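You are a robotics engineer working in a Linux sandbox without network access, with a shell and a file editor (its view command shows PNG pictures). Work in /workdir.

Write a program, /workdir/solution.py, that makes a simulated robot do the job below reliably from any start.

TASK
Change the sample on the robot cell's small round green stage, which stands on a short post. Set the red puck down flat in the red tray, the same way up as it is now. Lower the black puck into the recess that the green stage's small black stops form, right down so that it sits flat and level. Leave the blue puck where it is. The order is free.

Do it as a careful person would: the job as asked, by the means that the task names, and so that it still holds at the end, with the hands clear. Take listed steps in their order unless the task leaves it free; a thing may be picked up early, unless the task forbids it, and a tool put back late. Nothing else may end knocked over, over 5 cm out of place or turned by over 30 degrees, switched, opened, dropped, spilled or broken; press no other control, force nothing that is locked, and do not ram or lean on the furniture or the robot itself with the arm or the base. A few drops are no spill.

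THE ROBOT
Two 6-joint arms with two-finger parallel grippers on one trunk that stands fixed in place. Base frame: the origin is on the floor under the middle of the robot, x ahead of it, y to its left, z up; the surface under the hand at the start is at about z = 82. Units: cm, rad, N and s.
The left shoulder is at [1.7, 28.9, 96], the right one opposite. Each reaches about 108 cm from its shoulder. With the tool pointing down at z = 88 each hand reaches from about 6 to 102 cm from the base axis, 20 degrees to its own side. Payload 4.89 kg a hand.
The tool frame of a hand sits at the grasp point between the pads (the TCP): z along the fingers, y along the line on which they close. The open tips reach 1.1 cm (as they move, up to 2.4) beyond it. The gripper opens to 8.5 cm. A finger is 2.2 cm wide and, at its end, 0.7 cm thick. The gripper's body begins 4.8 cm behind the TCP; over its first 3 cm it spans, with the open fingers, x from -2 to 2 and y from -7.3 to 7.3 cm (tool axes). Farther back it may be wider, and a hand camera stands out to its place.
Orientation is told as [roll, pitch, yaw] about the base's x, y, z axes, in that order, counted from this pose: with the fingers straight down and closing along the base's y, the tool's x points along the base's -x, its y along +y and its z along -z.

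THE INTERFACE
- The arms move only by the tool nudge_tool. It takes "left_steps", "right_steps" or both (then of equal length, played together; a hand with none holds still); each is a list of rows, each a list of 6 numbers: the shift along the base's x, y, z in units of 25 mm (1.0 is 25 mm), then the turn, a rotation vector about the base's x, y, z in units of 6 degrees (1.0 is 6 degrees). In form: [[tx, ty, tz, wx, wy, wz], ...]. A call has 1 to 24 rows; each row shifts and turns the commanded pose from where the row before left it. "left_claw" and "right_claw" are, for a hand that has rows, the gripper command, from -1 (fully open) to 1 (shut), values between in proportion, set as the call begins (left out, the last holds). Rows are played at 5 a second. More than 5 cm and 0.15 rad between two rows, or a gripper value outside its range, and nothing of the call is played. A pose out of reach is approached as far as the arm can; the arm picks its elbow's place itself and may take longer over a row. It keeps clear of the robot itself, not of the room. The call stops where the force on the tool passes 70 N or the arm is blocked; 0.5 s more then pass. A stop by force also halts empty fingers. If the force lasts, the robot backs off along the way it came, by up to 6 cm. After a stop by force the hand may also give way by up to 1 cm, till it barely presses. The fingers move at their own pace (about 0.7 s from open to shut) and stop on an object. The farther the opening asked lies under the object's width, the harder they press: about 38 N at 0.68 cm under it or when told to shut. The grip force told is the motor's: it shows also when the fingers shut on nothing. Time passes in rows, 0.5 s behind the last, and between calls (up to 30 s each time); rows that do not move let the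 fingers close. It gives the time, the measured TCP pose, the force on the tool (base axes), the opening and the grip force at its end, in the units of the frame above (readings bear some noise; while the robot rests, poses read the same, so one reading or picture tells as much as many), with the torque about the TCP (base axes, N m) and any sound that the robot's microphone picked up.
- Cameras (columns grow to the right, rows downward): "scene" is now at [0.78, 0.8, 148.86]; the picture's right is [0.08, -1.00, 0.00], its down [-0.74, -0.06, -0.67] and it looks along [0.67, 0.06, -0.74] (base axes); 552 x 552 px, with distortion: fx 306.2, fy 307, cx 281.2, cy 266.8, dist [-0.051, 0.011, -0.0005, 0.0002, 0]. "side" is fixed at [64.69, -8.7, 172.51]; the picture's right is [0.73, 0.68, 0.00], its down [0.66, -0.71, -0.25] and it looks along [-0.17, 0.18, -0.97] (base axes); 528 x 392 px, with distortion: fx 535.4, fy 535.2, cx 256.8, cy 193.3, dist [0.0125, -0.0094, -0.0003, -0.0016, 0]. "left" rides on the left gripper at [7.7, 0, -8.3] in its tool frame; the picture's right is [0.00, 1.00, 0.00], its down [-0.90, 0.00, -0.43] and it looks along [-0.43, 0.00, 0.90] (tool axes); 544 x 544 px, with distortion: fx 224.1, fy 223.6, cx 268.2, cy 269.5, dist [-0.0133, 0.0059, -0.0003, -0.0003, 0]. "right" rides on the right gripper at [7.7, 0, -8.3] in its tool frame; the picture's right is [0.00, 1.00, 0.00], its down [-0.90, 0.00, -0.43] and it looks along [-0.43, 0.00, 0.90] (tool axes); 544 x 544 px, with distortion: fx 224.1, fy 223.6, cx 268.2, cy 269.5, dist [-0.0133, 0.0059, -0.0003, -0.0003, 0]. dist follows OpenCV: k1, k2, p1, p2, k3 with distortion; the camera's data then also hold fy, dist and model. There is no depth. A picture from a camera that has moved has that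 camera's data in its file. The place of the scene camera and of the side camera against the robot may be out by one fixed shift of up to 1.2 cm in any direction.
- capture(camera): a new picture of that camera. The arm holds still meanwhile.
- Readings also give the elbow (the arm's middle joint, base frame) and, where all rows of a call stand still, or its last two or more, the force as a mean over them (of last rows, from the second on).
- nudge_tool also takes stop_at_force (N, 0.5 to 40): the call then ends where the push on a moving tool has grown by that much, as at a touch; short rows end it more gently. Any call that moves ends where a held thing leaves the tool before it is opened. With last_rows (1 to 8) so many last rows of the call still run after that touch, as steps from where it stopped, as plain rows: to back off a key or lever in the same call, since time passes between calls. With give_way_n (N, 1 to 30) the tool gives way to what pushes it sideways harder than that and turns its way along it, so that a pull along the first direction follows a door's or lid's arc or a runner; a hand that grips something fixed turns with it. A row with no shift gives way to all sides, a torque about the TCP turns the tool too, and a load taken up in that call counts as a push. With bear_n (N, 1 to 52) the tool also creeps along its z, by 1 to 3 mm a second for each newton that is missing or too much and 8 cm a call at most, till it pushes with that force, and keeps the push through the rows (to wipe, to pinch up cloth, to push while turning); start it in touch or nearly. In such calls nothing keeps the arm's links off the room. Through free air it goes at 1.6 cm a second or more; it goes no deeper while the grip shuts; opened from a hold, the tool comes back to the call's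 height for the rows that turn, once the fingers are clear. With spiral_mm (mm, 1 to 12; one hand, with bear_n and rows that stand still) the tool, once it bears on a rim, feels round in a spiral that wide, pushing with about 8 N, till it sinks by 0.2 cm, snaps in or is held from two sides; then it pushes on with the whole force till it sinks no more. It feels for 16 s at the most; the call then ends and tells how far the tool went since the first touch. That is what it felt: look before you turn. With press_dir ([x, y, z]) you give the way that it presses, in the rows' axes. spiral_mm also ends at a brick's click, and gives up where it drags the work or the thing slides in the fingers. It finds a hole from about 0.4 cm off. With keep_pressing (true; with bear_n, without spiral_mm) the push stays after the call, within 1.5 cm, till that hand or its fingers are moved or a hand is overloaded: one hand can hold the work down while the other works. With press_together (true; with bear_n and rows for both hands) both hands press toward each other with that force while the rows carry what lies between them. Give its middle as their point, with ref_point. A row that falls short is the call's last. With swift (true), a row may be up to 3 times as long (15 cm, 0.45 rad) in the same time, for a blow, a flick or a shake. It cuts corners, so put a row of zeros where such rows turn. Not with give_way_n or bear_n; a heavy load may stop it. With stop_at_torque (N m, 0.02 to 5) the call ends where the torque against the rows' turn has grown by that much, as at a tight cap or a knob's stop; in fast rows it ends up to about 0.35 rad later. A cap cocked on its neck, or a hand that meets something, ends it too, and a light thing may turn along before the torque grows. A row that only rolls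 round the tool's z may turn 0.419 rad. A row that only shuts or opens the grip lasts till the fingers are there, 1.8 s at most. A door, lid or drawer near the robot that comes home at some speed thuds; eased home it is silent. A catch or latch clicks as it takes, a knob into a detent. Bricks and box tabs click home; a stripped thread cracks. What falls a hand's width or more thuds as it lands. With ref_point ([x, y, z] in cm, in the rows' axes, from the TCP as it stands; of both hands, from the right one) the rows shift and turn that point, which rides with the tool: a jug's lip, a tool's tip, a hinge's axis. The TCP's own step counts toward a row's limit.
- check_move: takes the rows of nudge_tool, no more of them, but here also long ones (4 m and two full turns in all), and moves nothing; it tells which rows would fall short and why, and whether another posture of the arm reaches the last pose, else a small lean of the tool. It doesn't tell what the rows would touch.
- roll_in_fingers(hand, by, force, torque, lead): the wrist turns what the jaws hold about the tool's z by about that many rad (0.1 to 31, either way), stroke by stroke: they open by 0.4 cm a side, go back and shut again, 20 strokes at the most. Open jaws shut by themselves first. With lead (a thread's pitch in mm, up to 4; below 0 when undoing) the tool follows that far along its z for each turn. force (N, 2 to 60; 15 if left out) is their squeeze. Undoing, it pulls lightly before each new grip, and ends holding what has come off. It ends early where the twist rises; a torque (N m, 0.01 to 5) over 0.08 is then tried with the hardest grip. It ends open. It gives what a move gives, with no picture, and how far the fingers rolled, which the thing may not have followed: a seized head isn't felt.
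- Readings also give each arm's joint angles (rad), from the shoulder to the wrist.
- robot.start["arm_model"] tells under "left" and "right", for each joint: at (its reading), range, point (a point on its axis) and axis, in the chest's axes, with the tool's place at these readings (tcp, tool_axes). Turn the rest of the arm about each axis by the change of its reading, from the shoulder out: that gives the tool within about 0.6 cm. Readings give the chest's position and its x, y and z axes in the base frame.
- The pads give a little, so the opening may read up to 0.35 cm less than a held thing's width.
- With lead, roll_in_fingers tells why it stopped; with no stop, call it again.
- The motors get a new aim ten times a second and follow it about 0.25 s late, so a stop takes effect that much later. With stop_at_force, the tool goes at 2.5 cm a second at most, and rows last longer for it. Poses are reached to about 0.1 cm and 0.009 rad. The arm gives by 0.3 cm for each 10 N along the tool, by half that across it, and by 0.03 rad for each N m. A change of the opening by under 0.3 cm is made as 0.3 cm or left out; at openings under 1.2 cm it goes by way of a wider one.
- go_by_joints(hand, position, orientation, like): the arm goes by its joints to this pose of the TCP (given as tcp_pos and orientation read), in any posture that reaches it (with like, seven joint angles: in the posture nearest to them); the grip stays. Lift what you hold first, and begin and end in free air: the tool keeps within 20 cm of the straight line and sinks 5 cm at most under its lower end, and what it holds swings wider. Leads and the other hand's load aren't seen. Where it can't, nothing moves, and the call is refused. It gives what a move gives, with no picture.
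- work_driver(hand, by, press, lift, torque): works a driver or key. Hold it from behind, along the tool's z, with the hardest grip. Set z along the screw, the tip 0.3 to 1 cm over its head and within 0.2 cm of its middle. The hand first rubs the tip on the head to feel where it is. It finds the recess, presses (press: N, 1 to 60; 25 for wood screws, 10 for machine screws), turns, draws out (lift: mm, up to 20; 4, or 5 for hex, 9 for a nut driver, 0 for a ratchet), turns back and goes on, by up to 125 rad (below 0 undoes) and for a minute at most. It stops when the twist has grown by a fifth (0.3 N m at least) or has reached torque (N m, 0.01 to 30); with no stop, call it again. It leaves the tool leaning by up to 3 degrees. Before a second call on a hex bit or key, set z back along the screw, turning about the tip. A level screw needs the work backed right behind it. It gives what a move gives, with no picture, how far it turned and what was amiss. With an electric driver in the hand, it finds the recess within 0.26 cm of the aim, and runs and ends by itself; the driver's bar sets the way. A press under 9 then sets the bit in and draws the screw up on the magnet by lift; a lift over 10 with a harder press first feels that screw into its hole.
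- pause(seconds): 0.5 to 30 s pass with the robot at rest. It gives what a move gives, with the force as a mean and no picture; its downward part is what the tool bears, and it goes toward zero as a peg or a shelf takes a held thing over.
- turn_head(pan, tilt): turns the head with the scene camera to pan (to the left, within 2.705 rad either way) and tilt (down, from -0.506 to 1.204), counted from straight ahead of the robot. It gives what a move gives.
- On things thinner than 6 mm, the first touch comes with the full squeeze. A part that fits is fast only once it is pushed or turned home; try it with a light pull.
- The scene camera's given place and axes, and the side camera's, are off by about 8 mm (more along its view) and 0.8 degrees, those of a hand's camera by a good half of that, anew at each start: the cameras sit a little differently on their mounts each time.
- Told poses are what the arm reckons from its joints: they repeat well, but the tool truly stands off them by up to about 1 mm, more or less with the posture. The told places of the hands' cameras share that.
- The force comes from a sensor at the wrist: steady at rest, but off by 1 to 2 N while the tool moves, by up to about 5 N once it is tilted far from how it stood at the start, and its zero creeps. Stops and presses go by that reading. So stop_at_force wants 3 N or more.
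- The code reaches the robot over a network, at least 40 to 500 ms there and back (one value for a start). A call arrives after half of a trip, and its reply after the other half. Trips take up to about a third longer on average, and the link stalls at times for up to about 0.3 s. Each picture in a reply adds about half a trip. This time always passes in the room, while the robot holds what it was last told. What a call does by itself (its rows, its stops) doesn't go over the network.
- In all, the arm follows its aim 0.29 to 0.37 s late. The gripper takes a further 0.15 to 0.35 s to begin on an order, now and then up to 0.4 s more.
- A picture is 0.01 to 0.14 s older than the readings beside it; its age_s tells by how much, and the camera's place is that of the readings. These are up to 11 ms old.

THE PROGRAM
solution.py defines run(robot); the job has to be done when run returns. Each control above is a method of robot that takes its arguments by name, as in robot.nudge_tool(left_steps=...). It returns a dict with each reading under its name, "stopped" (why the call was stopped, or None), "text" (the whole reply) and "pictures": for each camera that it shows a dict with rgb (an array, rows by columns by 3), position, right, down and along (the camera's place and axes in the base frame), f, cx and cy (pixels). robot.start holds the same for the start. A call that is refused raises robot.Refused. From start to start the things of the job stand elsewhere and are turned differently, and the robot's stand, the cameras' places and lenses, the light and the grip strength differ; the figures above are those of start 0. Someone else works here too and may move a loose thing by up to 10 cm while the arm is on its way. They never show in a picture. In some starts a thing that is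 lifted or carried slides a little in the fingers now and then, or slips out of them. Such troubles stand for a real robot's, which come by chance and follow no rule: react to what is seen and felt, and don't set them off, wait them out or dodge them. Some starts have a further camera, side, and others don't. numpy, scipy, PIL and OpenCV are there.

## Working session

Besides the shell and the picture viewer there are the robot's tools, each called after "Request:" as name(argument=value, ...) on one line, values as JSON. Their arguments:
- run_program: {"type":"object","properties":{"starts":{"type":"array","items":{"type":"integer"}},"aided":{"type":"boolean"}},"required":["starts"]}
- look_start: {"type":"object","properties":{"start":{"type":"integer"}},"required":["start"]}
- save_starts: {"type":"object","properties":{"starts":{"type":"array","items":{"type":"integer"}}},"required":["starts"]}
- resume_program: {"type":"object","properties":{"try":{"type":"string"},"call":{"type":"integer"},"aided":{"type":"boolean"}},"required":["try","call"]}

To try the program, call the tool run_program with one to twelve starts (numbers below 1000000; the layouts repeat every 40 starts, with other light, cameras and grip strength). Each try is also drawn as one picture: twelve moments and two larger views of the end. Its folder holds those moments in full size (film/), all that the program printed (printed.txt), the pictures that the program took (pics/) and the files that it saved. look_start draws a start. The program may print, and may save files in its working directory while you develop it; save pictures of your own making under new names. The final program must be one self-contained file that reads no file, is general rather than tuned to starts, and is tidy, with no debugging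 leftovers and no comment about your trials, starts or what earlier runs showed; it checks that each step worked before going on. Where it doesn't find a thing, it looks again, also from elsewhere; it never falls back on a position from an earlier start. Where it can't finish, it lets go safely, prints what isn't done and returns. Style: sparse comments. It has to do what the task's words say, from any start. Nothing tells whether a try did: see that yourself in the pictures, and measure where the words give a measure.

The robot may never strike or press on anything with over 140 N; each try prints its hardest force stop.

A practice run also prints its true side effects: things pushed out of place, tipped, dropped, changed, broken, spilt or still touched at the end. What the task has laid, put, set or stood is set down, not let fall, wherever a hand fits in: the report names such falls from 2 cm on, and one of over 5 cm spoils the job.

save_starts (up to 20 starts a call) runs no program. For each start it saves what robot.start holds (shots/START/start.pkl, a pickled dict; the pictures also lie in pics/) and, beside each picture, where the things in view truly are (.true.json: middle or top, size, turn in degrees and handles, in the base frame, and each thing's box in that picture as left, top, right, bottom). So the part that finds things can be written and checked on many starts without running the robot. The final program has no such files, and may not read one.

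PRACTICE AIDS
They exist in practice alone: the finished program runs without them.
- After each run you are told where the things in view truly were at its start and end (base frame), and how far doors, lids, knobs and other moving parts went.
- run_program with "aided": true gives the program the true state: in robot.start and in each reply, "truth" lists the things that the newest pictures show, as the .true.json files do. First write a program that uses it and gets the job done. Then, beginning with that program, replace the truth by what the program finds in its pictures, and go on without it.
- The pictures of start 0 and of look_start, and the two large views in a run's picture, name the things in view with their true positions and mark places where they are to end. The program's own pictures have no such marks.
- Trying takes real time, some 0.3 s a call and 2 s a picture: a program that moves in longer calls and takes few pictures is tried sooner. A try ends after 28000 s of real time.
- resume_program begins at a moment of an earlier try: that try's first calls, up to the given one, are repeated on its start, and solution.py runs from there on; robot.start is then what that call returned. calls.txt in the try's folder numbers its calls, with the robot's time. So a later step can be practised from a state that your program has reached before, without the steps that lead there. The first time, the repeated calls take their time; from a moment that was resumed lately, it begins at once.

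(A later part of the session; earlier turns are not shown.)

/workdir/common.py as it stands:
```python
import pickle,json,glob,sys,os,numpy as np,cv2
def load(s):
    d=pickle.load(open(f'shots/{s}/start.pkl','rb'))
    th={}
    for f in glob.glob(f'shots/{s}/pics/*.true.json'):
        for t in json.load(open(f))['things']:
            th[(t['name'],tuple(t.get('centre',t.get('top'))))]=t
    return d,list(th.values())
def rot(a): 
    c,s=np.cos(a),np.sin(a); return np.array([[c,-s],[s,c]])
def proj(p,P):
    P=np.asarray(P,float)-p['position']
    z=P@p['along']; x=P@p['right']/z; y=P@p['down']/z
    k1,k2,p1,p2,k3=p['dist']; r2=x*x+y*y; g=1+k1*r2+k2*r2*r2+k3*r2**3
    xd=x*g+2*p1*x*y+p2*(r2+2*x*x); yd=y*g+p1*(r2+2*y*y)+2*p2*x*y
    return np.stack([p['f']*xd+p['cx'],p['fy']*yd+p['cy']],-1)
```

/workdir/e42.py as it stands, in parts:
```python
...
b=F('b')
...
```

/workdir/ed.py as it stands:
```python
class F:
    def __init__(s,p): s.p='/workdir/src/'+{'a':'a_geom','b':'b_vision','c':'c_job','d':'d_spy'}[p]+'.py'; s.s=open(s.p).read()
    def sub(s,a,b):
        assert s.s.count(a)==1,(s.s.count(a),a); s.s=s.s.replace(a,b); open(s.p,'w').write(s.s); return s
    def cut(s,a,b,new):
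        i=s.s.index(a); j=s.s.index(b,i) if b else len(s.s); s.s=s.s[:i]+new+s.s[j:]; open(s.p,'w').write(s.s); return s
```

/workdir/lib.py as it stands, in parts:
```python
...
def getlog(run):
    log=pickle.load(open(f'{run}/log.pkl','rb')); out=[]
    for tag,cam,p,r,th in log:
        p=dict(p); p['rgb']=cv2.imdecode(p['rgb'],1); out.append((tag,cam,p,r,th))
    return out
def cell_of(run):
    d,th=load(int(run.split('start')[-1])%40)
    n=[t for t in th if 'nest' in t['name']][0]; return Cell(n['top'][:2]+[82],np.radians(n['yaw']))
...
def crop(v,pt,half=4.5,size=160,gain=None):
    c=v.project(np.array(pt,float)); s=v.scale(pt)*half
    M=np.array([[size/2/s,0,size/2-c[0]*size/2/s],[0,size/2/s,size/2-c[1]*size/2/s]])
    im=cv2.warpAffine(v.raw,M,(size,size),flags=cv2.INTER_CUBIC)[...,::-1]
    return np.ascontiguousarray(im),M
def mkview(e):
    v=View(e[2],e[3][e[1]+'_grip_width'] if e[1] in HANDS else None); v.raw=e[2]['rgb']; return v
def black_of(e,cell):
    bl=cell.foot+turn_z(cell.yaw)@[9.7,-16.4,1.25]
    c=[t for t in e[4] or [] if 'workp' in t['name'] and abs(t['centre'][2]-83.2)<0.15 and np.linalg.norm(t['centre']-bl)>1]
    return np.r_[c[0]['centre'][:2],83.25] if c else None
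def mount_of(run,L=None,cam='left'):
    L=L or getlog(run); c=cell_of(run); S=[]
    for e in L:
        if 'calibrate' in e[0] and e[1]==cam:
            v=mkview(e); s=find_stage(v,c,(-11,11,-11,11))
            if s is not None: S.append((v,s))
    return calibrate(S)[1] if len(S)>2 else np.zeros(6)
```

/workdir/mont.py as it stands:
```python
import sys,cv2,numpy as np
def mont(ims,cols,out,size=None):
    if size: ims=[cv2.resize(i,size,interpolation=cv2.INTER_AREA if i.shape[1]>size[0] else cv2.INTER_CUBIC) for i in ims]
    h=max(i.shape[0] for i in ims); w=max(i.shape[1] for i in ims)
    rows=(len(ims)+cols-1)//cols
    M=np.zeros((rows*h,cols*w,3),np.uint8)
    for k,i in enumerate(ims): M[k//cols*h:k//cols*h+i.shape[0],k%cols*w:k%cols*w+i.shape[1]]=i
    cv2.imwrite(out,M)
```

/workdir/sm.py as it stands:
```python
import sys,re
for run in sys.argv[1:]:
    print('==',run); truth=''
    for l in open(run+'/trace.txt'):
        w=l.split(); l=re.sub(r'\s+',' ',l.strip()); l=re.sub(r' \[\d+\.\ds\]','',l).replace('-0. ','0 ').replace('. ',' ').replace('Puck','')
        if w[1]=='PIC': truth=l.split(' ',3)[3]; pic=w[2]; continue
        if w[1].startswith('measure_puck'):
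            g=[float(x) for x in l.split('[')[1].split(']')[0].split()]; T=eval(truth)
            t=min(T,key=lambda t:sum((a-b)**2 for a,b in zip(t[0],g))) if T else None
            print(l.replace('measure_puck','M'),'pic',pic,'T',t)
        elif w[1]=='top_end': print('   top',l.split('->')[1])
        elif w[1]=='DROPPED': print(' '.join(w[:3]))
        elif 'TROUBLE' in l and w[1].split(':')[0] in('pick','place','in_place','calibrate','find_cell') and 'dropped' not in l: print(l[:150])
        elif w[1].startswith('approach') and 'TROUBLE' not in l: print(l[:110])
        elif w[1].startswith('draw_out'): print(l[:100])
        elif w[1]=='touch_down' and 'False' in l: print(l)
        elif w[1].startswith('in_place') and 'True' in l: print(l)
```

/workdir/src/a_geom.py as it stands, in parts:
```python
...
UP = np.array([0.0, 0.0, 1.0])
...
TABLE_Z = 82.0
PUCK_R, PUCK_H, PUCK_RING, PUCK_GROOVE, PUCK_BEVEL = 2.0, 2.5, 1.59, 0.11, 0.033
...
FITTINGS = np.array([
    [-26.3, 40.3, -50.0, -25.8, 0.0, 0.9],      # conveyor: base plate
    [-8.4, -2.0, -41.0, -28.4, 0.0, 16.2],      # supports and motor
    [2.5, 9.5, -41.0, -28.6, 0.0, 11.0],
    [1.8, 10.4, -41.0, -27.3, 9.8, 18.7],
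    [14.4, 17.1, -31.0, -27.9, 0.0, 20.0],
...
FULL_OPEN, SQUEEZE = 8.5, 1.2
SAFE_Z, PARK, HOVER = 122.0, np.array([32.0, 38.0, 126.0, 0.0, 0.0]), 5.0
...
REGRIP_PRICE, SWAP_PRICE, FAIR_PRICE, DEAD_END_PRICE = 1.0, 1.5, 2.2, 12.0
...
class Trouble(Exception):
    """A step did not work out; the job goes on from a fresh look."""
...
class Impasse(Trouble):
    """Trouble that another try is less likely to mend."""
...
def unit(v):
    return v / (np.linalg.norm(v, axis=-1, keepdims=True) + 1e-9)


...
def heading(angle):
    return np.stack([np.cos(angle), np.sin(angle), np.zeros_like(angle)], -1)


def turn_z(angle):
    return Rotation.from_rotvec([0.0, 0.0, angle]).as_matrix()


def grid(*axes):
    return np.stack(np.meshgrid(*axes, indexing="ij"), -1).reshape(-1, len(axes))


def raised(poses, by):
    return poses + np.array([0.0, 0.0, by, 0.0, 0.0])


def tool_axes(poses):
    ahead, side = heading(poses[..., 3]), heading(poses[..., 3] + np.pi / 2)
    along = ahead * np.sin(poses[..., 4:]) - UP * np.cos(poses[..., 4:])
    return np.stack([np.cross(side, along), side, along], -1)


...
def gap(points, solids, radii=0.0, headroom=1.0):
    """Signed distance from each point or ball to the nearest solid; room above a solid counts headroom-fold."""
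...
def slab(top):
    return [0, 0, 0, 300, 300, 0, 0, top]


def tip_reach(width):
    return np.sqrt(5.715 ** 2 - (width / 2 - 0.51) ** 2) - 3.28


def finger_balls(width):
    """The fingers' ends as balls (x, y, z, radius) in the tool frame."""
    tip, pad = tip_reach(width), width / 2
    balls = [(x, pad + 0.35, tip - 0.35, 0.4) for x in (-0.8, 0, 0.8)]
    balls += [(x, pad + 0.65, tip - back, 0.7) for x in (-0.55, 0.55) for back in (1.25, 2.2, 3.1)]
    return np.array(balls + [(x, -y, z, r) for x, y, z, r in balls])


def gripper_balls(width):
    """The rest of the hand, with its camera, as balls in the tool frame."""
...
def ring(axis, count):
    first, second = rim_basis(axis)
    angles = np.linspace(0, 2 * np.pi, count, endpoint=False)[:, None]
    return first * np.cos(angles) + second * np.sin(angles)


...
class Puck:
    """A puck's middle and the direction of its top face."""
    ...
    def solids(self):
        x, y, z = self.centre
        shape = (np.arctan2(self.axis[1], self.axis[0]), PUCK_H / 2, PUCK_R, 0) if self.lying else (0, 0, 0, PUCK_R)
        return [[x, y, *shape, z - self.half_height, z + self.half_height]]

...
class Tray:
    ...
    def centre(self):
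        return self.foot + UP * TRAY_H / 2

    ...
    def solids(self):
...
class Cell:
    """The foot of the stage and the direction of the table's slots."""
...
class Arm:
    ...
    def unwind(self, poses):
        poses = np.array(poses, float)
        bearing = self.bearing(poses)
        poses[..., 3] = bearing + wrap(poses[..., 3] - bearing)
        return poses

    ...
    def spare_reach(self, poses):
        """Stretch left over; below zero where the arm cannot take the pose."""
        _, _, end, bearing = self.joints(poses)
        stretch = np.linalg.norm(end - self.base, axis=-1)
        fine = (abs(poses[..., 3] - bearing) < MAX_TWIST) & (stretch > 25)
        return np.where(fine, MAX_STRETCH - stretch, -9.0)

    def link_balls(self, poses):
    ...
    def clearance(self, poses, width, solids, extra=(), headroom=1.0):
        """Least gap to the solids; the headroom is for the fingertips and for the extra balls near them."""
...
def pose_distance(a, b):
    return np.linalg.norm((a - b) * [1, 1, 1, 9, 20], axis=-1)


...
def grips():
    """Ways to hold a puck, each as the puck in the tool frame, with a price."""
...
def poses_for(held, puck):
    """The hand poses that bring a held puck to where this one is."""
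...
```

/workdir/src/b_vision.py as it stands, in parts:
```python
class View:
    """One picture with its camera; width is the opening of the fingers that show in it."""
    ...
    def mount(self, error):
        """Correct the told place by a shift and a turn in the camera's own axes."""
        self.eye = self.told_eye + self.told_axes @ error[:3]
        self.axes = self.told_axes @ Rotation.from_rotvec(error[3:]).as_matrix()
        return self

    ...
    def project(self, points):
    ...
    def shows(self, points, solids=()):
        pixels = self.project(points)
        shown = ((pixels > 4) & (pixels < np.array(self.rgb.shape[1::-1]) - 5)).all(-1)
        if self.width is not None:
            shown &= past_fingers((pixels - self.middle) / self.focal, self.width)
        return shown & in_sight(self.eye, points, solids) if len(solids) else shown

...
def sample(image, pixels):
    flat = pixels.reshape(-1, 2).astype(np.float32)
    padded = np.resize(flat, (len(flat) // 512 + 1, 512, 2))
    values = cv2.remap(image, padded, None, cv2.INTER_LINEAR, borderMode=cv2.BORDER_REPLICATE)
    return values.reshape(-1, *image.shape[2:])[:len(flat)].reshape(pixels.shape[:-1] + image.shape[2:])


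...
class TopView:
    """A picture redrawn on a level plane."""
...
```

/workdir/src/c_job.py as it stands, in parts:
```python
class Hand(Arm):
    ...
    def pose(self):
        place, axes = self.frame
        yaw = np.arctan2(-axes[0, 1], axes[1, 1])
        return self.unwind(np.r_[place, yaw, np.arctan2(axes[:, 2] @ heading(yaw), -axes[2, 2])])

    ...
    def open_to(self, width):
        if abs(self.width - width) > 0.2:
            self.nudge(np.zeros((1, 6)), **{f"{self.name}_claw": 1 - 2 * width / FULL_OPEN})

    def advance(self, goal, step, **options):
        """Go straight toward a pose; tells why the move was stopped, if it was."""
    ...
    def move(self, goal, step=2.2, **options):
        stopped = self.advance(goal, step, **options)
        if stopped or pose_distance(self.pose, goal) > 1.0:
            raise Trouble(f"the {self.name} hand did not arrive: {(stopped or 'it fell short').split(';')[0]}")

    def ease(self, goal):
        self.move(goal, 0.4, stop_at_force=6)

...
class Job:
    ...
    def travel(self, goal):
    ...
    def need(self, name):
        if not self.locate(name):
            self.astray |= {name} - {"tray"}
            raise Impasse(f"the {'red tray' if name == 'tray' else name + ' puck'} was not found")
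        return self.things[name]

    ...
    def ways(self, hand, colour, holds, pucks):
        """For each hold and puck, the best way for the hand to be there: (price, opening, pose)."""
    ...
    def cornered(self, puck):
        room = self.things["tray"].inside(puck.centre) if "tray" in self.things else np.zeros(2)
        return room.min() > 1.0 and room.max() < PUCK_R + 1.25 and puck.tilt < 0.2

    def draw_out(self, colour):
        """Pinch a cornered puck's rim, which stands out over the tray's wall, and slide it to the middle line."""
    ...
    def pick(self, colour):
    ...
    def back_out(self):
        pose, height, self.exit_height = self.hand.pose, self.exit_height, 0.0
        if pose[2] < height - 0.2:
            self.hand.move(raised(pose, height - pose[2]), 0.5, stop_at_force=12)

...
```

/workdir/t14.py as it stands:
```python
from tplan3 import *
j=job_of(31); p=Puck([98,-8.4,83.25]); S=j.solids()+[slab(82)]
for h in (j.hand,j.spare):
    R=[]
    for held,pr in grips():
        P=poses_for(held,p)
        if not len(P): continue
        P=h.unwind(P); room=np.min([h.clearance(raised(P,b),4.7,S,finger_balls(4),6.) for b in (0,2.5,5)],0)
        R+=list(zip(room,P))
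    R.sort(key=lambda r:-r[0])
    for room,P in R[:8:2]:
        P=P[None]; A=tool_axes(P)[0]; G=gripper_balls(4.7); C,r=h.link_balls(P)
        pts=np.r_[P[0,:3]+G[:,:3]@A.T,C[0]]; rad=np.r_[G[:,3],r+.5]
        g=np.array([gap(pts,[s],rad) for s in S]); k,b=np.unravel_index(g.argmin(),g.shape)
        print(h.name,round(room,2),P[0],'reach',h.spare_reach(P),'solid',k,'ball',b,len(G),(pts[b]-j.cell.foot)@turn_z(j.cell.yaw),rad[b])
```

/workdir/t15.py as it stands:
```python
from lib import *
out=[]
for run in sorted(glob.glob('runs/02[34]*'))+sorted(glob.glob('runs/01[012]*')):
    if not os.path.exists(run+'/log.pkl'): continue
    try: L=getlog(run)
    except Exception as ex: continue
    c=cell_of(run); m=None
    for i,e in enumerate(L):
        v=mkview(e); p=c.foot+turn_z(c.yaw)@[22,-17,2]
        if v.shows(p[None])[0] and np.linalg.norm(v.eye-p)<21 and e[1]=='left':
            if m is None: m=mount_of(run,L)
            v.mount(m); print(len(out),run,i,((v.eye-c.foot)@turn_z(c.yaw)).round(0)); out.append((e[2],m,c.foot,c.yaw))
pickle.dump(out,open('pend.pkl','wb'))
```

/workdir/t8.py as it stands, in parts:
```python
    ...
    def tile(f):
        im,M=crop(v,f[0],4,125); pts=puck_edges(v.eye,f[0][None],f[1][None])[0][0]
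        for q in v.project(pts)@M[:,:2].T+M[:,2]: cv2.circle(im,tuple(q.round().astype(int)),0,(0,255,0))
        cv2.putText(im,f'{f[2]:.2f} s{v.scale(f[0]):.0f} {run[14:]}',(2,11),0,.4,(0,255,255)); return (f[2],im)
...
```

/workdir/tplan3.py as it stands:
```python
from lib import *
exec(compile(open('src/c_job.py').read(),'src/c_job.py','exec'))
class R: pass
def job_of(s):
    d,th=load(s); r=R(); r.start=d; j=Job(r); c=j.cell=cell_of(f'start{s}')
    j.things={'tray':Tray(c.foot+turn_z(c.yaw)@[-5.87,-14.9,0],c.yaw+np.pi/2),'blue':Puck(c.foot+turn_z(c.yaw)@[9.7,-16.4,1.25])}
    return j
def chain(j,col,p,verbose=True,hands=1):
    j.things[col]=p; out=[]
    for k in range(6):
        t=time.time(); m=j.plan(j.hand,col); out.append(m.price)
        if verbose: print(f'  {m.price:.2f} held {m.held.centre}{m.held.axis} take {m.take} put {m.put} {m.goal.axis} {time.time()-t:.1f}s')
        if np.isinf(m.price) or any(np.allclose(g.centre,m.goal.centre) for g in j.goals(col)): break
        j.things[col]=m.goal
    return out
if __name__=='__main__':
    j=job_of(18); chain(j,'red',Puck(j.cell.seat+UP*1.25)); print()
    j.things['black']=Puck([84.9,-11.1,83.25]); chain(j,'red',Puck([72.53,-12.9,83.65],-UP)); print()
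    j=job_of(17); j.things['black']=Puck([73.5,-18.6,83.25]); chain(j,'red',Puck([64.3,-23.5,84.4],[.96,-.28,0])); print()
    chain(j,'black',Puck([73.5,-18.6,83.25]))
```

```bash
cd /workdir && python t15.py | head -7; cat > t16.py <<'E'
from lib import *
P=pickle.load(open('pend.pkl','rb')); ims=[]
def draw(v,c,M,im,b,col):
    R=turn_z(c.yaw)
    for k in range(3):
        for a in (0,1):
            for d in (0,1):
                p=np.zeros((20,3)); i,j=(k+1)%3,(k+2)%3
                p[:,k]=np.linspace(b[2*k],b[2*k+1],20); p[:,i]=b[2*i+a]; p[:,j]=b[2*j+d]
                px=v.project(c.foot+p@R.T)@M[:,:2].T+M[:,2]
                cv2.polylines(im,[np.int32(px*8)],False,col,1,cv2.LINE_AA,3)
for k in map(int,sys.argv[1:]):
    p,m,f,y=P[k]; v=View(p).mount(m); v.raw=p['rgb']; c=Cell(f,y)
    im,M=crop(v,c.foot+turn_z(y)@[21,-19,2],11,450); im=np.uint8(255*(im/255)**.65)
    draw(v,c,M,im,FITTINGS[21],(0,255,255)); draw(v,c,M,im,FITTINGS[4],(0,255,0));draw(v,c,M,im,FITTINGS[5],(255,0,255)); ims.append(im)
mont(ims,3,'v/a1.png')
E
python t16.py 0 1 2 50 53 42
```

```text
0 runs/024_start224 12 [  7. -15.  17.]
1 runs/024_start228 18 [  8. -13.  12.]
2 runs/024_start229 12 [ 16. -11.  18.]
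3 runs/024_start230 12 [  5. -13.  14.]
4 runs/011_start4 99 [  8. -13.  11.]
5 runs/011_start4 127 [  5. -14.  12.]
6 runs/011_start4 134 [  6. -14.  13.]
```

View /workdir/v/a1.png

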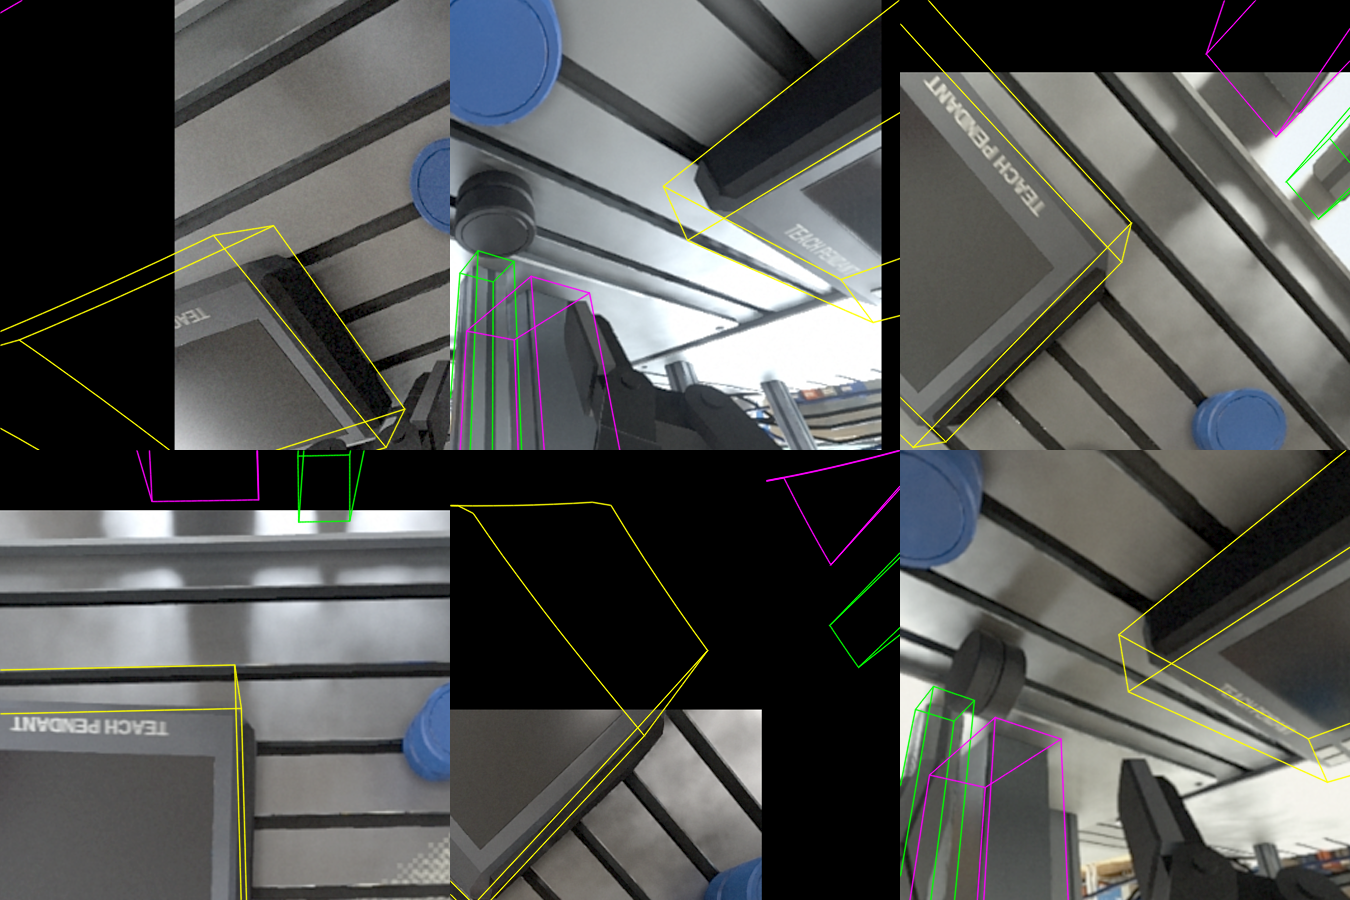

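```bash
cd /workdir && cat > t17.py <<'E'
from lib import *
P=pickle.load(open('pend.pkl','rb')); ims=[]
V=[]
for k in (2,50,1):
    p,m,f,y=P[k]; v=View(p).mount(m); v.raw=p['rgb']; V.append((v,Cell(f,y)))
run='runs/024_start231'; L=getlog(run); V.append((mkview(L[12]).mount(mount_of(run,L)),cell_of(run)))
for h in map(float,sys.argv[1:]):
  for v,c in V:
    t=TopView(v,c,(18,34,-21,-5),0.05,h); im=np.ascontiguousarray(sample(v.raw,t.pixels)[...,::-1]); im=np.uint8(255*(im/255)**.65)
    for a in range(0,320,40):
        for b in range(0,320,40): cv2.circle(im,(a+20,b),1,(0,255,255),-1)
        cv2.putText(im,f'{-20+a//20}',(a+8,10),0,.35,(0,255,255)); cv2.putText(im,f'{18+a//20}',(0,a+4),0,.35,(0,255,255))
    ims.append(im)
mont(ims,4,'v/a1.png')
E
python t17.py 2.6 3.1
```

```text
(no output)
```

View /workdir/v/a1.png

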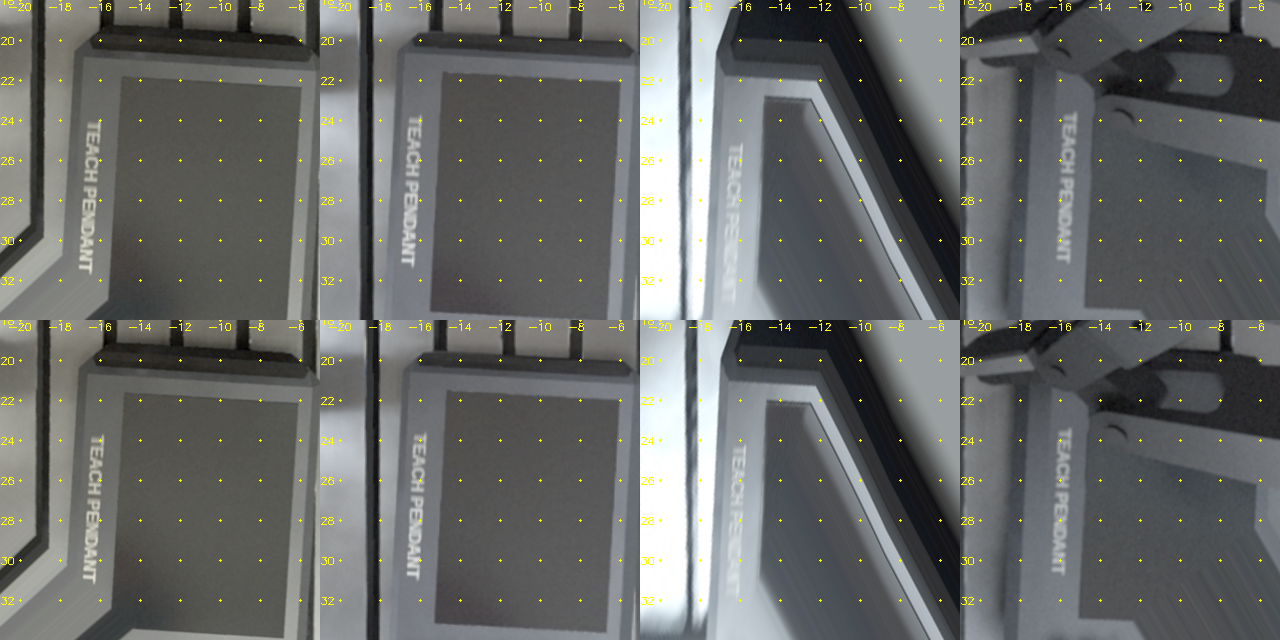

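```bash
cd /workdir && python - <<'E'
from ed import F
F('a').sub("""    [20.4, 40.5, -18.5, -4.2, 0.0, 3.5],        # teach pendant
""","""    [19.9, 27.0, -17.4, -4.6, 0.0, 3.4],        # teach pendant
    [27.0, 40.5, -18.3, -4.6, 0.0, 3.4],
""")
E
python t14.py | head -4; cat > t18.py <<'E'
from tplan3 import *
holds,prices=zip(*grips())
for s in map(int,sys.argv[1:]):
    j=job_of(s); c=j.cell; print(s,c.foot,np.degrees(c.yaw).round())
    d,th=load(s); b=black_of((0,0,0,0,th),c)
    XS=np.arange(-8,27,1.)
    for Y in np.r_[np.arange(4,-18,-2),np.arange(-18,-24.1,-1)]:
        P=[Puck(c.foot+turn_z(c.yaw)@[X,max(Y,-23.8),1.25]) for X in XS]
        free=[gap(p.centre[None],j.solids())[0]>1.95 and gap(p.centre[None]-UP*.9,j.solids())[0]>1.95 and np.linalg.norm(p.centre-b)<10.3 for p in P]
        Q=[p for p,f in zip(P,free) if f]
        if not Q: continue
        pr=iter(np.min([(j.ways(h,'red',holds,Q)[...,0]+np.array(prices)[:,None]).min(0) for h in (j.hand,j.spare)],0))
        print(f'{Y:4.0f}',''.join(' ' if not f else '.' if (p:=next(pr))<2.5 else 'o' if p<5 else 'x' if p<99 else '#' for f in free))
E
python t18.py 31 13 2 39 28 15 12
```

```text
left -0.09 [97.1  -8.07 85.32 -0.35  0.7 ] reach [0.64] solid 21 ball 1 27 [ 20.53 -17.2    4.92] 1.2
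left -0.18 [97.17 -7.92 85.32 -0.52  0.7 ] reach [0.91] solid 21 ball 1 27 [ 21.3  -16.93   4.92] 1.2
left -0.23 [97.45 -8.08 84.77 -0.52  0.7 ] reach [0.59] solid 21 ball 1 27 [ 21.58 -17.08   4.37] 1.2
left -1.09 [96.86 -8.4  85.18 -3.14 -0.87] reach [0.25] solid 4 ball 5 27 [ 15.16 -27.44   8.45] 1.55
31 [75.9 13.4 82. ] -1.0
 -14                      .....         
 -16                       ....         
 -18                       .....        
 -19                      ......        
 -20                ..   .......x#######
 -21                ............oxxxx###
 -22               .................####
 -23               .................####
 -24               ................#####
13 [73.7 16.2 82. ] 3.0
 -14                      .....         
 -16                       ....         
 -18                       .....        
 -19                      ......        
 -20               ...   .......ox##### 
 -21               ...............oxxxx 
 -22               .................... 
 -23               ....................#
 -24               ...................x 
2 [72.3 16.2 82. ] 3.0
 -14                      .....         
 -16                       ....         
 -18               .       .....        
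 -19              ..      ......        
 -20              ....   .......oxx##   
 -21              ..................ox  
 -22              ....................  
 -23             .....................  
 -24             .....................  
39 [71.5  4.4 82. ] 4.0
 -14                      .....         
 -16                       ....         
 -18               .       .....        
 -19               .      ......        
 -20              ....   .......######  
 -21              ..............oxx###  
 -22              ................####  
 -23              ...............#####  
 -24              ..............o#####  
28 [71.2  5.1 82. ] 2.0
 -14                      .....         
 -16                       ....         
 -18              ..       .....        
 -19             ...      ......        
 -20             .....   .......x###    
 -21             ...............oxxx#   
 -22            ...................##   
 -23            ..................###   
 -24            ..................###   
15 [76.8  5.  82. ] 6.0
   2                  ...........       
   0                ...............     
  -2                ..............xx#   
  -4                ............        
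  -6              .............         
  -8             ..............         
 -10              .............         
 -12               ............         
 -14                      o....         
 -16                       ....         
12 [78.  -3.6 82. ] 4.0
   2                .......             
   0                ...........         
  -2                ............        
  -4                ............        
  -6              .............         
  -8          .................         
 -10          .................         
 -12          .................         
 -14            ....      #x...         
 -16              .        xo.          
```

```bash
cd /workdir && cat > t14.py <<'E'
from tplan3 import *
j=job_of(int(sys.argv[1])); c=j.cell; p=Puck(c.foot+turn_z(c.yaw)@[float(sys.argv[2]),float(sys.argv[3]),1.25]); S=j.solids()+[slab(82)]
for h in (j.hand,j.spare):
    R=[]
    for held,pr in grips():
        P=poses_for(held,p)
        if not len(P): continue
        P=h.unwind(P); rooms=np.array([h.clearance(raised(P,b),4.7,S,finger_balls(4),6.) for b in (0,2.5,5)])
        R+=list(zip(rooms.min(0),P,rooms.argmin(0)*2.5))
    R.sort(key=lambda r:-r[0])
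    for room,P,b in R[:6:2]:
        P=raised(P[None],b); A=tool_axes(P)[0]; G=np.r_[gripper_balls(4.7),finger_balls(4.7)]; C,r=h.link_balls(P)
        pts=np.r_[P[0,:3]+G[:,:3]@A.T,C[0]]; rad=np.r_[G[:,3],r+.5]
        g=np.array([gap(pts,[s],rad) for s in S]); k,b=np.unravel_index(g.argmin(),g.shape)
        print(h.name,round(room,2),P[0],'reach',h.spare_reach(P),'solid',k,'ball',b,len(G),(pts[b]-j.cell.foot)@turn_z(j.cell.yaw),rad[b])
E
python t14.py 39 20 -23; python t14.py 28 21 -23; python t14.py 31 23 -23; python t14.py 13 24 -20;  python t14.py 12 14 -14
```

```text
left -0.55 [ 92.32 -16.53  85.32  -0.7    0.7 ] reach [0.54] solid 15 ball 64 45 [-26.2   22.24  22.95] 6.5
left -1.65 [ 92.57 -16.74  84.77  -0.7    0.7 ] reach [0.22] solid 15 ball 64 45 [-26.03  22.09  21.85] 6.5
left -1.73 [ 92.49 -16.16  85.18  -1.05   0.87] reach [1.04] solid 24 ball 48 45 [ 3.94 -2.02 11.33] 4.8
right -0.55 [ 92.41 -16.03  84.97   2.09  -1.05] reach [3.44] solid 21 ball 9 45 [ 21.28 -17.98   3.7 ] 1.2
right -0.78 [ 92.23 -16.16  84.97   2.27  -1.05] reach [6.27] solid 9 ball 62 45 [-24.78 -28.49  25.63] 4.9
right -1.49 [ 92.41 -16.03  84.97  -1.05   1.05] reach [3.44] solid 36 ball 19 45 [ 14.08 -10.86   0.61] 2.1
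left -0.47 [ 92.26 -16.54  85.32  -0.7    0.7 ] reach [0.57] solid 15 ball 64 45 [-26.72  20.61  23.03] 6.5
left -1.43 [ 92.42 -16.17  85.18   2.09  -0.87] reach [1.08] solid 24 ball 48 45 [ 4.22 -2.59 11.32] 4.8
left -1.56 [ 92.5  -16.75  84.77  -0.7    0.7 ] reach [0.26] solid 15 ball 64 45 [-26.54  20.48  21.94] 6.5
right -1.92 [ 92.35 -16.04  89.97   2.09  -1.05] reach [3.44] solid 9 ball 62 45 [-23.31 -29.42  27.24] 4.9
right -2.1 [ 92.56 -16.41  89.42   2.09  -1.05] reach [3.45] solid 9 ball 62 45 [-23.14 -29.6   26.87] 4.9
right -2.64 [ 92.16 -16.17  89.97   2.27  -1.05] reach [6.43] solid 9 ball 62 45 [-24.43 -30.34  28.83] 4.9
left -1.47 [97.76 -9.13 85.18  2.27 -0.87] reach [0.71] solid 15 ball 64 45 [-29.98  16.46  21.34] 6.5
left -1.68 [97.37 -9.8  85.18 -0.17  0.87] reach [0.33] solid 24 ball 53 45 [ 4.03 -2.67 11.19] 4.9
left -2.1 [97.42 -9.61 85.18 -0.35  0.87] reach [1.25] solid 24 ball 52 45 [ 3.07 -2.48 11.08] 4.9
right -7.1 [97.51 -9.17 84.97  2.44 -1.05] reach [0.73] solid 9 ball 61 45 [-21.3  -35.51  16.95] 4.9
right -7.3 [97.84 -9.45 84.42  2.44 -1.05] reach [0.53] solid 9 ball 61 45 [-21.1  -35.67  16.22] 4.9
right -7.34 [ 97.28 -10.44  84.97   0.35   1.05] reach [10.78] solid 8 ball 53 45 [ -0.08 -47.56   6.45] 4.9
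left -0.73 [98.24 -1.69 85.32  2.09 -0.7 ] reach [0.59] solid 21 ball 40 45 [ 26.03 -17.37   3.02] 0.7
left -0.84 [98.14 -1.53 85.18  2.09 -0.87] reach [2.27] solid 21 ball 40 45 [ 25.97 -17.26   2.8 ] 0.7
left -0.94 [98.4  -1.97 84.77  2.09 -0.7 ] reach [0.36] solid 21 ball 41 45 [ 25.91 -17.14   3.16] 0.7
right -7.17 [97.5  -2.08 89.97  2.79 -1.05] reach [2.04] solid 9 ball 60 45 [-19.73 -34.67  19.99] 4.9
right -7.27 [97.91 -2.22 89.42  2.79 -1.05] reach [1.75] solid 9 ball 60 45 [-19.45 -34.77  19.26] 4.9
right -7.96 [98.57 -3.36 84.42 -1.75 -1.05] reach [0.12] solid 8 ball 48 45 [  8.84 -41.26  10.53] 4.8
left -0.8 [ 92.33 -15.86  85.32   2.27  -0.7 ] reach [0.51] solid 35 ball 30 45 [ 11.1  -15.11   2.29] 0.7
left -0.88 [ 92.21 -15.97  85.32  -0.7    0.7 ] reach [0.93] solid 35 ball 42 45 [ 11.33 -15.59   2.29] 0.7
left -1.1 [ 92.21 -15.72  85.18   2.27  -0.87] reach [2.4] solid 15 ball 60 45 [-19.45  27.08  19.82] 4.9
right -0.36 [ 92.24 -16.33  85.39   2.79  -0.52] reach [9.85] solid 1 ball 53 45 [ -4.35 -25.85  19.96] 4.9
right -0.49 [ 92.37 -15.6   85.18   2.09  -0.87] reach [3.35] solid 35 ball 30 45 [ 10.94 -14.58   2.19] 0.7
right -0.5 [ 92.46 -15.76  85.32   2.09  -0.7 ] reach [3.08] solid 35 ball 30 45 [ 10.95 -14.59   2.29] 0.7
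```

```bash
cd /workdir && for r in runs/00[678]* runs/024*; do [ -f $r/trace.txt ] && echo -n "$(basename $r):$(grep -c 'anything_moved.* True' $r/trace.txt) "; done; echo; cat src/drop_tail.py src/corner_tail.py src/one_tail.py; cat > t19.py <<'E'
from lib import *
ims=[]
def draw(v,c,M,im,b,col):
    R=turn_z(c.yaw)
    for k in range(3):
        for a in (0,1):
            for d in (0,1):
                p=np.zeros((20,3)); i,j=(k+1)%3,(k+2)%3
                p[:,k]=np.linspace(b[2*k],b[2*k+1],20); p[:,i]=b[2*i+a]; p[:,j]=b[2*j+d]
                px=v.project(c.foot+p@R.T)@M[:,:2].T+M[:,2]
                cv2.polylines(im,[np.int32(px*8)],False,col,1,cv2.LINE_AA,3)
for run in ('runs/024_start226','runs/024_start231','runs/024_start229'):
    L=getlog(run); c=cell_of(run); v=mkview(L[0]).mount(mount_of(run,L))
    im,M=crop(v,c.foot+turn_z(c.yaw)@[-24,22,5],26,450); im=np.uint8(255*(im/255)**.65)
    for k in (13,14,15): draw(v,c,M,im,FITTINGS[k],(0,255,255))
    ims.append(im)
mont(ims,3,'v/a1.png')
E
python t19.py
```

```text
008_start16:0 008_start17:0 008_start18:0 008_start6:0 024_start224:1 024_start225:2 024_start226:1 024_start227:0 024_start228:0 024_start229:0 024_start230:0 024_start231:0 024_start232:0 024_start233:0 024_start234:1 024_start235:2 
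import os
ATTEMPTS = 24
DROPS = {'red': 3, 'black': 3}
RNG = np.random.default_rng(int.from_bytes(os.urandom(4), 'little'))
_carry = Job.carry
def carry(self):
    c = self.carried
    goal = self.goals(c)[0]
    if DROPS[c] and np.linalg.norm(self.plan(self.hand, c).goal.centre - goal.centre) < 5:
        here = self.hand.pose; t = RNG.uniform(0.3, 1.1)
        P = np.tile(here, (300, 1)); P[:, :3] = here[:3] * (1 - t) + (goal.centre + UP * 7) * t + RNG.uniform([-2, -2, 0], [2, 2, 4], (300, 3))
        P[:, 3] = self.hand.bearing(here) + RNG.uniform(-2.5, 2.5, 300); P[:, 4] = RNG.uniform(-1.1, 1.1, 300)
        ok = self.clearance(P) > 1.2
        if ok.any():
            DROPS[c] -= 1
            P = P[ok][:10]; self.travel(P[abs(P[:, 4] - here[4]).argmax()])
            self.hand.open_to(self.held.width + 0.5); self.hand.open_to(self.held.width - 1.2)
            SPY.note('DROPPED', c, self.hand.pose)
            raise Trouble('dropped')
    return _carry(self)
Job.carry = carry
import os
DROPS = {'red': 2, 'black': 1}
RNG = np.random.default_rng(int.from_bytes(os.urandom(4), 'little'))
_carry = Job.carry
def carry(self):
    c = self.carried
    if DROPS[c]:
        DROPS[c] -= 1
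        tray = self.need('tray')
        spot = Puck(tray.foot + turn_z(tray.yaw) @ (np.array([4.1, 1.35, 4.1]) * np.r_[RNG.choice([-1, 1], 2), 1]))
        pose = self.aim(self.held, spot, self.hand.pose)
        self.travel(raised(pose, 3)); self.hand.ease(pose); self.exit_height = pose[2] + 4
        self.hand.open_to(self.held.width + 0.8)
        SPY.note('DROPPED', c, self.hand.pose)
        raise Trouble('dropped')
    return _carry(self)
Job.carry = carry
_plan = Job.plan
def plan(self, hand, colour):
    global grips
    grips = lambda: [(Puck(UP * 2.9, -UP), 0.0)] if colour == 'black' else [(Puck([-0.55, 0, 2.55], [0.5, 0, -0.866]), 0.0)]
    return _plan(self, hand, colour)
Job.plan = plan
```

View /workdir/v/a1.png

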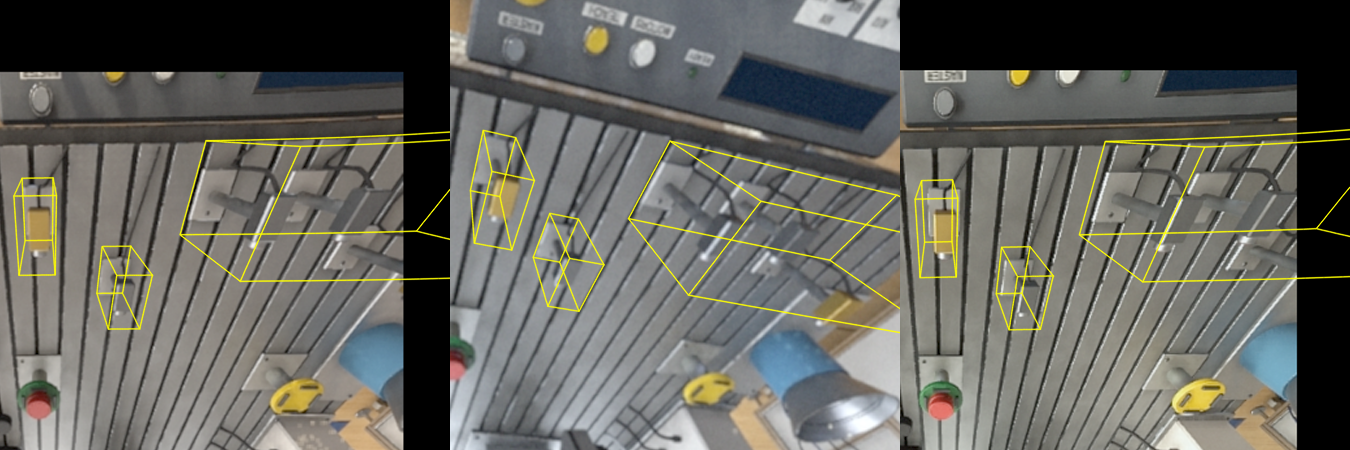

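```bash
cd /workdir && cat > t20.py <<'E'
from lib import *
ims=[];V=[]
for run in ('runs/024_start226','runs/024_start231','runs/024_start227'):
    L=getlog(run); c=cell_of(run); m=mount_of(run,L)
    p=c.foot+turn_z(c.yaw)@[-26,24,13]
    for i,e in enumerate(L):
        v=mkview(e).mount(m)
        if v.shows(p[None])[0]: print(len(V),run,i,((v.eye-c.foot)@turn_z(c.yaw)).round(0),v.project(p)); V.append((v,c))
for k in map(int,sys.argv[1:]):
    v,c=V[k]; im,M=crop(v,c.foot+turn_z(c.yaw)@[-25,28,10],14,450); im=np.uint8(255*(im/255)**.65); R=turn_z(c.yaw)
    for b in ([-30.5,-22,19.5,24.5,0,14.5],[-31,-22,27,50,0,17]):
      for k in range(3):
        for a in (0,1):
            for d in (0,1):
                p=np.zeros((20,3)); i,j=(k+1)%3,(k+2)%3
                p[:,k]=np.linspace(b[2*k],b[2*k+1],20); p[:,i]=b[2*i+a]; p[:,j]=b[2*j+d]
                px=v.project(c.foot+p@R.T)@M[:,:2].T+M[:,2]
                cv2.polylines(im,[np.int32(px*8)],False,(0,255,255*(b[5]<15)),1,cv2.LINE_AA,3)
    ims.append(im)
if ims: mont(ims,3,'v/a1.png')
E
python t20.py | head -40
```

```text
0 runs/024_start226 0 [-32.   1.  45.] [460.41 112.23]
1 runs/024_start226 19 [-0. -9. 22.] [532.3  359.49]
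2 runs/024_start231 0 [-37.  -7.  46.] [443.6  199.08]
3 runs/024_start227 0 [-30.  -5.  45.] [490.04 133.58]
```

```bash
cd /workdir && python - <<'E'
from lib import *
ims=[]
for s in (2,13,22,9,17,6):
    d,th=load(s); c=cell_of(f'start{s}'); p=d['pictures']['scene']; v=View(p); v.raw=p['rgb']
    im,M=crop(v,c.foot+turn_z(c.yaw)@[-25,28,10],16,400); im=np.uint8(255*(im/255)**.65); R=turn_z(c.yaw)
    for b in ([-30.5,-22,19.5,24.5,0,13.5],[-31,-22,27,50,0,17]):
      for k in range(3):
        for a in (0,1):
            for d in (0,1):
                p=np.zeros((20,3)); i,j=(k+1)%3,(k+2)%3
                p[:,k]=np.linspace(b[2*k],b[2*k+1],20); p[:,i]=b[2*i+a]; p[:,j]=b[2*j+d]
                px=v.project(c.foot+p@R.T)@M[:,:2].T+M[:,2]
                cv2.polylines(im,[np.int32(px*8)],False,(0,255,255*(b[5]<15)),1,cv2.LINE_AA,3)
    ims.append(im)
mont(ims[:3],3,'v/a1.png')
E
```

```text
(no output)
```

View /workdir/v/a1.png

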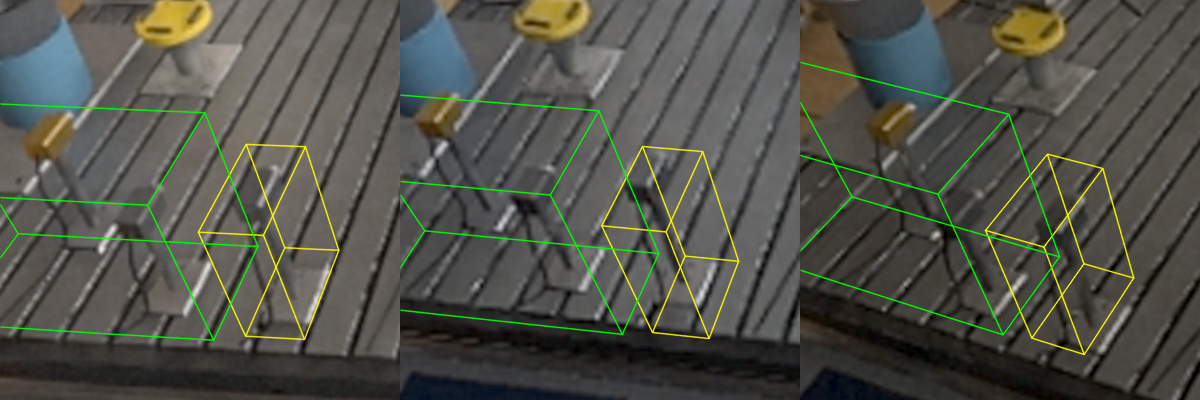

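```bash
cd /workdir && python - <<'E'
from lib import *
for run,pairs in (('runs/024_start226',[((213,197),(272,217)),((302,196),(354,208)),((40,200),(39,228))]),('runs/024_start231',[((668,190),(720,236)),((750,207),(794,241)),((768,264),(838,310))])):
    L=getlog(run); c=cell_of(run); v=mkview(L[0]).mount(mount_of(run,L)); R=turn_z(c.yaw)
    im,M=crop(v,c.foot+R@[-24,22,5],26,450)
    px=lambda p:v.project(c.foot+R@p)@M[:,:2].T+M[:,2]
    for a,b in pairs:
        r=least_squares(lambda x:np.r_[px([x[0],x[1],.5])-a,px(x)-b],[-25,22,12]); print(r.x,r.fun)
E
```

```text
[-26.16  21.64  13.38] [ 0.56 -1.45 -0.42  1.08]
[-26.04  32.43   8.89] [ 0.11 -0.43 -0.09  0.36]
[-25.91   0.49  15.05] [ 0.22  0.01 -0.16 -0.01]
[-35.79  73.89  13.02] [ 0.    0.   44.06  1.94]
[-35.62  85.6    8.77] [  0.    -0.   -30.02  -1.3 ]
[-30.44  99.9   10.42] [ -4.96  -0.17 -76.15  -1.43]
```

```bash
cd /workdir && python - <<'E'
from lib import *
for run,pairs in (('runs/024_start231',[((218,190),(270,236)),((300,207),(344,241)),((318,264),(388,310))]),):
    L=getlog(run); c=cell_of(run); v=mkview(L[0]).mount(mount_of(run,L)); R=turn_z(c.yaw)
    im,M=crop(v,c.foot+R@[-24,22,5],26,450)
    px=lambda p:v.project(c.foot+R@p)@M[:,:2].T+M[:,2]
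    for a,b in pairs:
        r=least_squares(lambda x:np.r_[px([x[0],x[1],.5])-a,px(x)-b],[-25,22,12]); print(r.x,r.fun)
E
```

```text
[-26.31  21.68  12.54] [ 0.2  -0.23 -0.16  0.18]
[-26.3   32.99   9.03] [-0.69  0.96  0.59 -0.83]
[-20.56  41.46  12.53] [ 3.2  -3.86 -2.64  3.2 ]
```

```bash
cd /workdir && rm -rf src_bak2 && cp -r src src_bak2 && python - <<'E'
from ed import F
F('a').sub("[-31.0, -22.0, 19.0, 50.0, 0.0, 17.0]","[-31.0, -22.0, 19.0, 50.0, 0.0, 14.2]")
F('a').sub("REGRIP_PRICE, SWAP_PRICE, FAIR_PRICE, DEAD_END_PRICE = 1.0, 1.5, 2.2, 12.0","REGRIP_PRICE, SWAP_PRICE, FAIR_PRICE, SLIDE_PRICE, DEAD_END_PRICE = 1.0, 1.5, 2.2, 2.5, 12.0")
f=F('a'); f.s+='''

def fingertip_poses(point):
    """The hand poses in which the lowest edge of the shut fingers is at this point."""
    turns = grid(np.radians(np.arange(0, 360, 10)), np.linspace(-1.1, 1.1, 23))
    poses = np.c_[np.tile(point, (len(turns), 1)), turns]
    edges = np.sign(poses[:, 4:]) * [FINGER_HALF, 0, 0] + UP * tip_reach(0.0)
    poses[:, :3] -= np.einsum("nij,nj->ni", tool_axes(poses), edges)
    return poses
'''
f.sub("FULL_OPEN, SQUEEZE = 8.5, 1.2","FULL_OPEN, SQUEEZE, FINGER_HALF = 8.5, 1.2, 1.1").sub("- 1.1 * abs(sin)) *","- FINGER_HALF * abs(sin)) *")
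c=F('c')
c.cut("    def cornered(self","    def pick(self",'''    def plan_slide(self, colour):
        """A pose with the fingertips on the puck and a shift that make it much easier to take, or None."""
        hand, puck, solids = self.hand, self.things[colour], self.solids(colour)
        shifts = np.concatenate([heading(self.cell.yaw + np.arange(16) * np.pi / 8) * by for by in (2.0, 4.0, 7.0)])
        tracks = shifts[:, None] * np.linspace(0.25, 1, 4)[:, None]
        wall = puck.centre + ring(UP, 16) * PUCK_R - UP * PUCK_H / 4
        shifts = np.r_[np.zeros((1, 3)), shifts[gap(tracks[:, :, None] + wall, solids).min((1, 2)) > -0.1]]
        holds, prices = zip(*grips())
        takes = self.ways(hand, colour, holds, [Puck(puck.centre + shift) for shift in shifts])[..., 0].T + prices
        costs = takes.min(1) + 0.1 * np.linalg.norm(shifts, axis=1)
        for k in np.argsort(costs):
            if not costs[k] + SLIDE_PRICE < costs[0]:
                break
            poses = hand.unwind(fingertip_poses(puck.centre + UP * PUCK_H / 2 + unit(shifts[k]) * PUCK_R / 3))
            steps = [np.r_[shifts[k] * share + UP * by, 0, 0] for share, by in grid([0, 0.5, 1], [0, HOVER])]
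            room = np.min([hand.clearance(poses + step, 0.0, solids + [slab(TABLE_Z)], (), 6.0) for step in steps], 0)
            best = (np.minimum(room, 1.5) - 0.01 * pose_distance(poses, hand.pose * [1, 1, 1, 1, 0])).argmax()
            if room[best] > 0:
                return poses[best], np.r_[shifts[k], 0, 0]
        return None

    def slide(self, colour, pose, shift):
        """Draw a hemmed-in or distant puck along by its top."""
        self.opening = 0.0
        self.hand.open_to(self.opening)
        self.travel(raised(pose, HOVER))
        self.exit_height = pose[2] + HOVER
        del self.things[colour]
        self.hand.ease(raised(pose, 0.8))
        self.hand.advance(raised(pose, -0.5), 0.15, stop_at_force=4)
        self.hand.advance(self.hand.pose + shift, 0.3, bear_n=8, press_dir=[0, 0, -1])
        self.back_out()

''')
c.sub("""                    if self.cornered(self.need(colour)):
                        self.draw_out(colour)
""","")
c.sub("""        if np.isinf(move.price):
            del self.things[colour]
            raise Impasse(f"no hand""","""        if move.price > SLIDE_PRICE and self.things[colour].tilt < 0.2 and (slide := self.plan_slide(colour)):
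            self.slide(colour, *slide)
            raise Trouble("it had to be drawn into the open first")
        if np.isinf(move.price):
            del self.things[colour]
            raise Impasse(f"no hand""")
F('d').sub("'draw_out'","'slide', 'plan_slide'")
E
sed -i "s/startswith('draw_out')/startswith(('slide','plan_slide'))/" sm.py
cat > t18.py <<'E'
from tplan3 import *
holds,prices=zip(*grips())
for s in map(int,sys.argv[1:]):
    j=job_of(s); c=j.cell; print(s,c.foot,np.degrees(c.yaw).round()); T=[]
    d,th=load(s); b=black_of((0,0,0,0,th),c)
    XS=np.arange(12,27,1.)
    for Y in np.r_[-14,np.arange(-20,-24.1,-1)]:
        P=[Puck(c.foot+turn_z(c.yaw)@[X,max(Y,-23.8),1.25]) for X in XS]
        free=[gap(p.centre[None],j.solids('black'))[0]>1.95 and gap(p.centre[None]-UP*.9,j.solids('black'))[0]>1.95 and np.linalg.norm(p.centre-b)<10.3 for p in P]
        Q=[p for p,f in zip(P,free) if f]
        if not Q: continue
        pr=iter(np.min([(j.ways(h,'black',holds,Q)[...,0]+np.array(prices)[:,None]).min(0) for h in (j.hand,)],0)); row=''
        for f,q in zip(free,P):
            if not f: row+=' '; continue
            p=next(pr); j.things['black']=q; t=time.time(); sl=p>2.5 and j.plan_slide('black'); T.append(time.time()-t)
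            row+= f'{np.linalg.norm(sl[1]):.0f}' if sl else '.' if p<2.5 else 'o' if p<5 else 'x' if p<99 else '#'
        print(f'{Y:4.0f}',row)
    print(max(T))
E
time python t18.py 31 39 12
```

```text
31 [75.9 13.4 82. ] -1.0
 -14  .....         
 -20 .......4447777#
 -21 .......4477777#
 -22 ...........77##
 -23 ...........77##
 -24 ..........772##
5.429372072219849
39 [71.5  4.4 82. ] 4.0
 -14  .....         
 -20 .......447777  
 -21 .......447777  
 -22 ..........77#  
 -23 .........77##  
 -24 ........477##  
5.355387926101685
12 [78.  -3.6 82. ] 4.0
 -14  74222         
5.713381767272949
real	4m30.943s
user	4m23.291s
sys	0m5.273s
```

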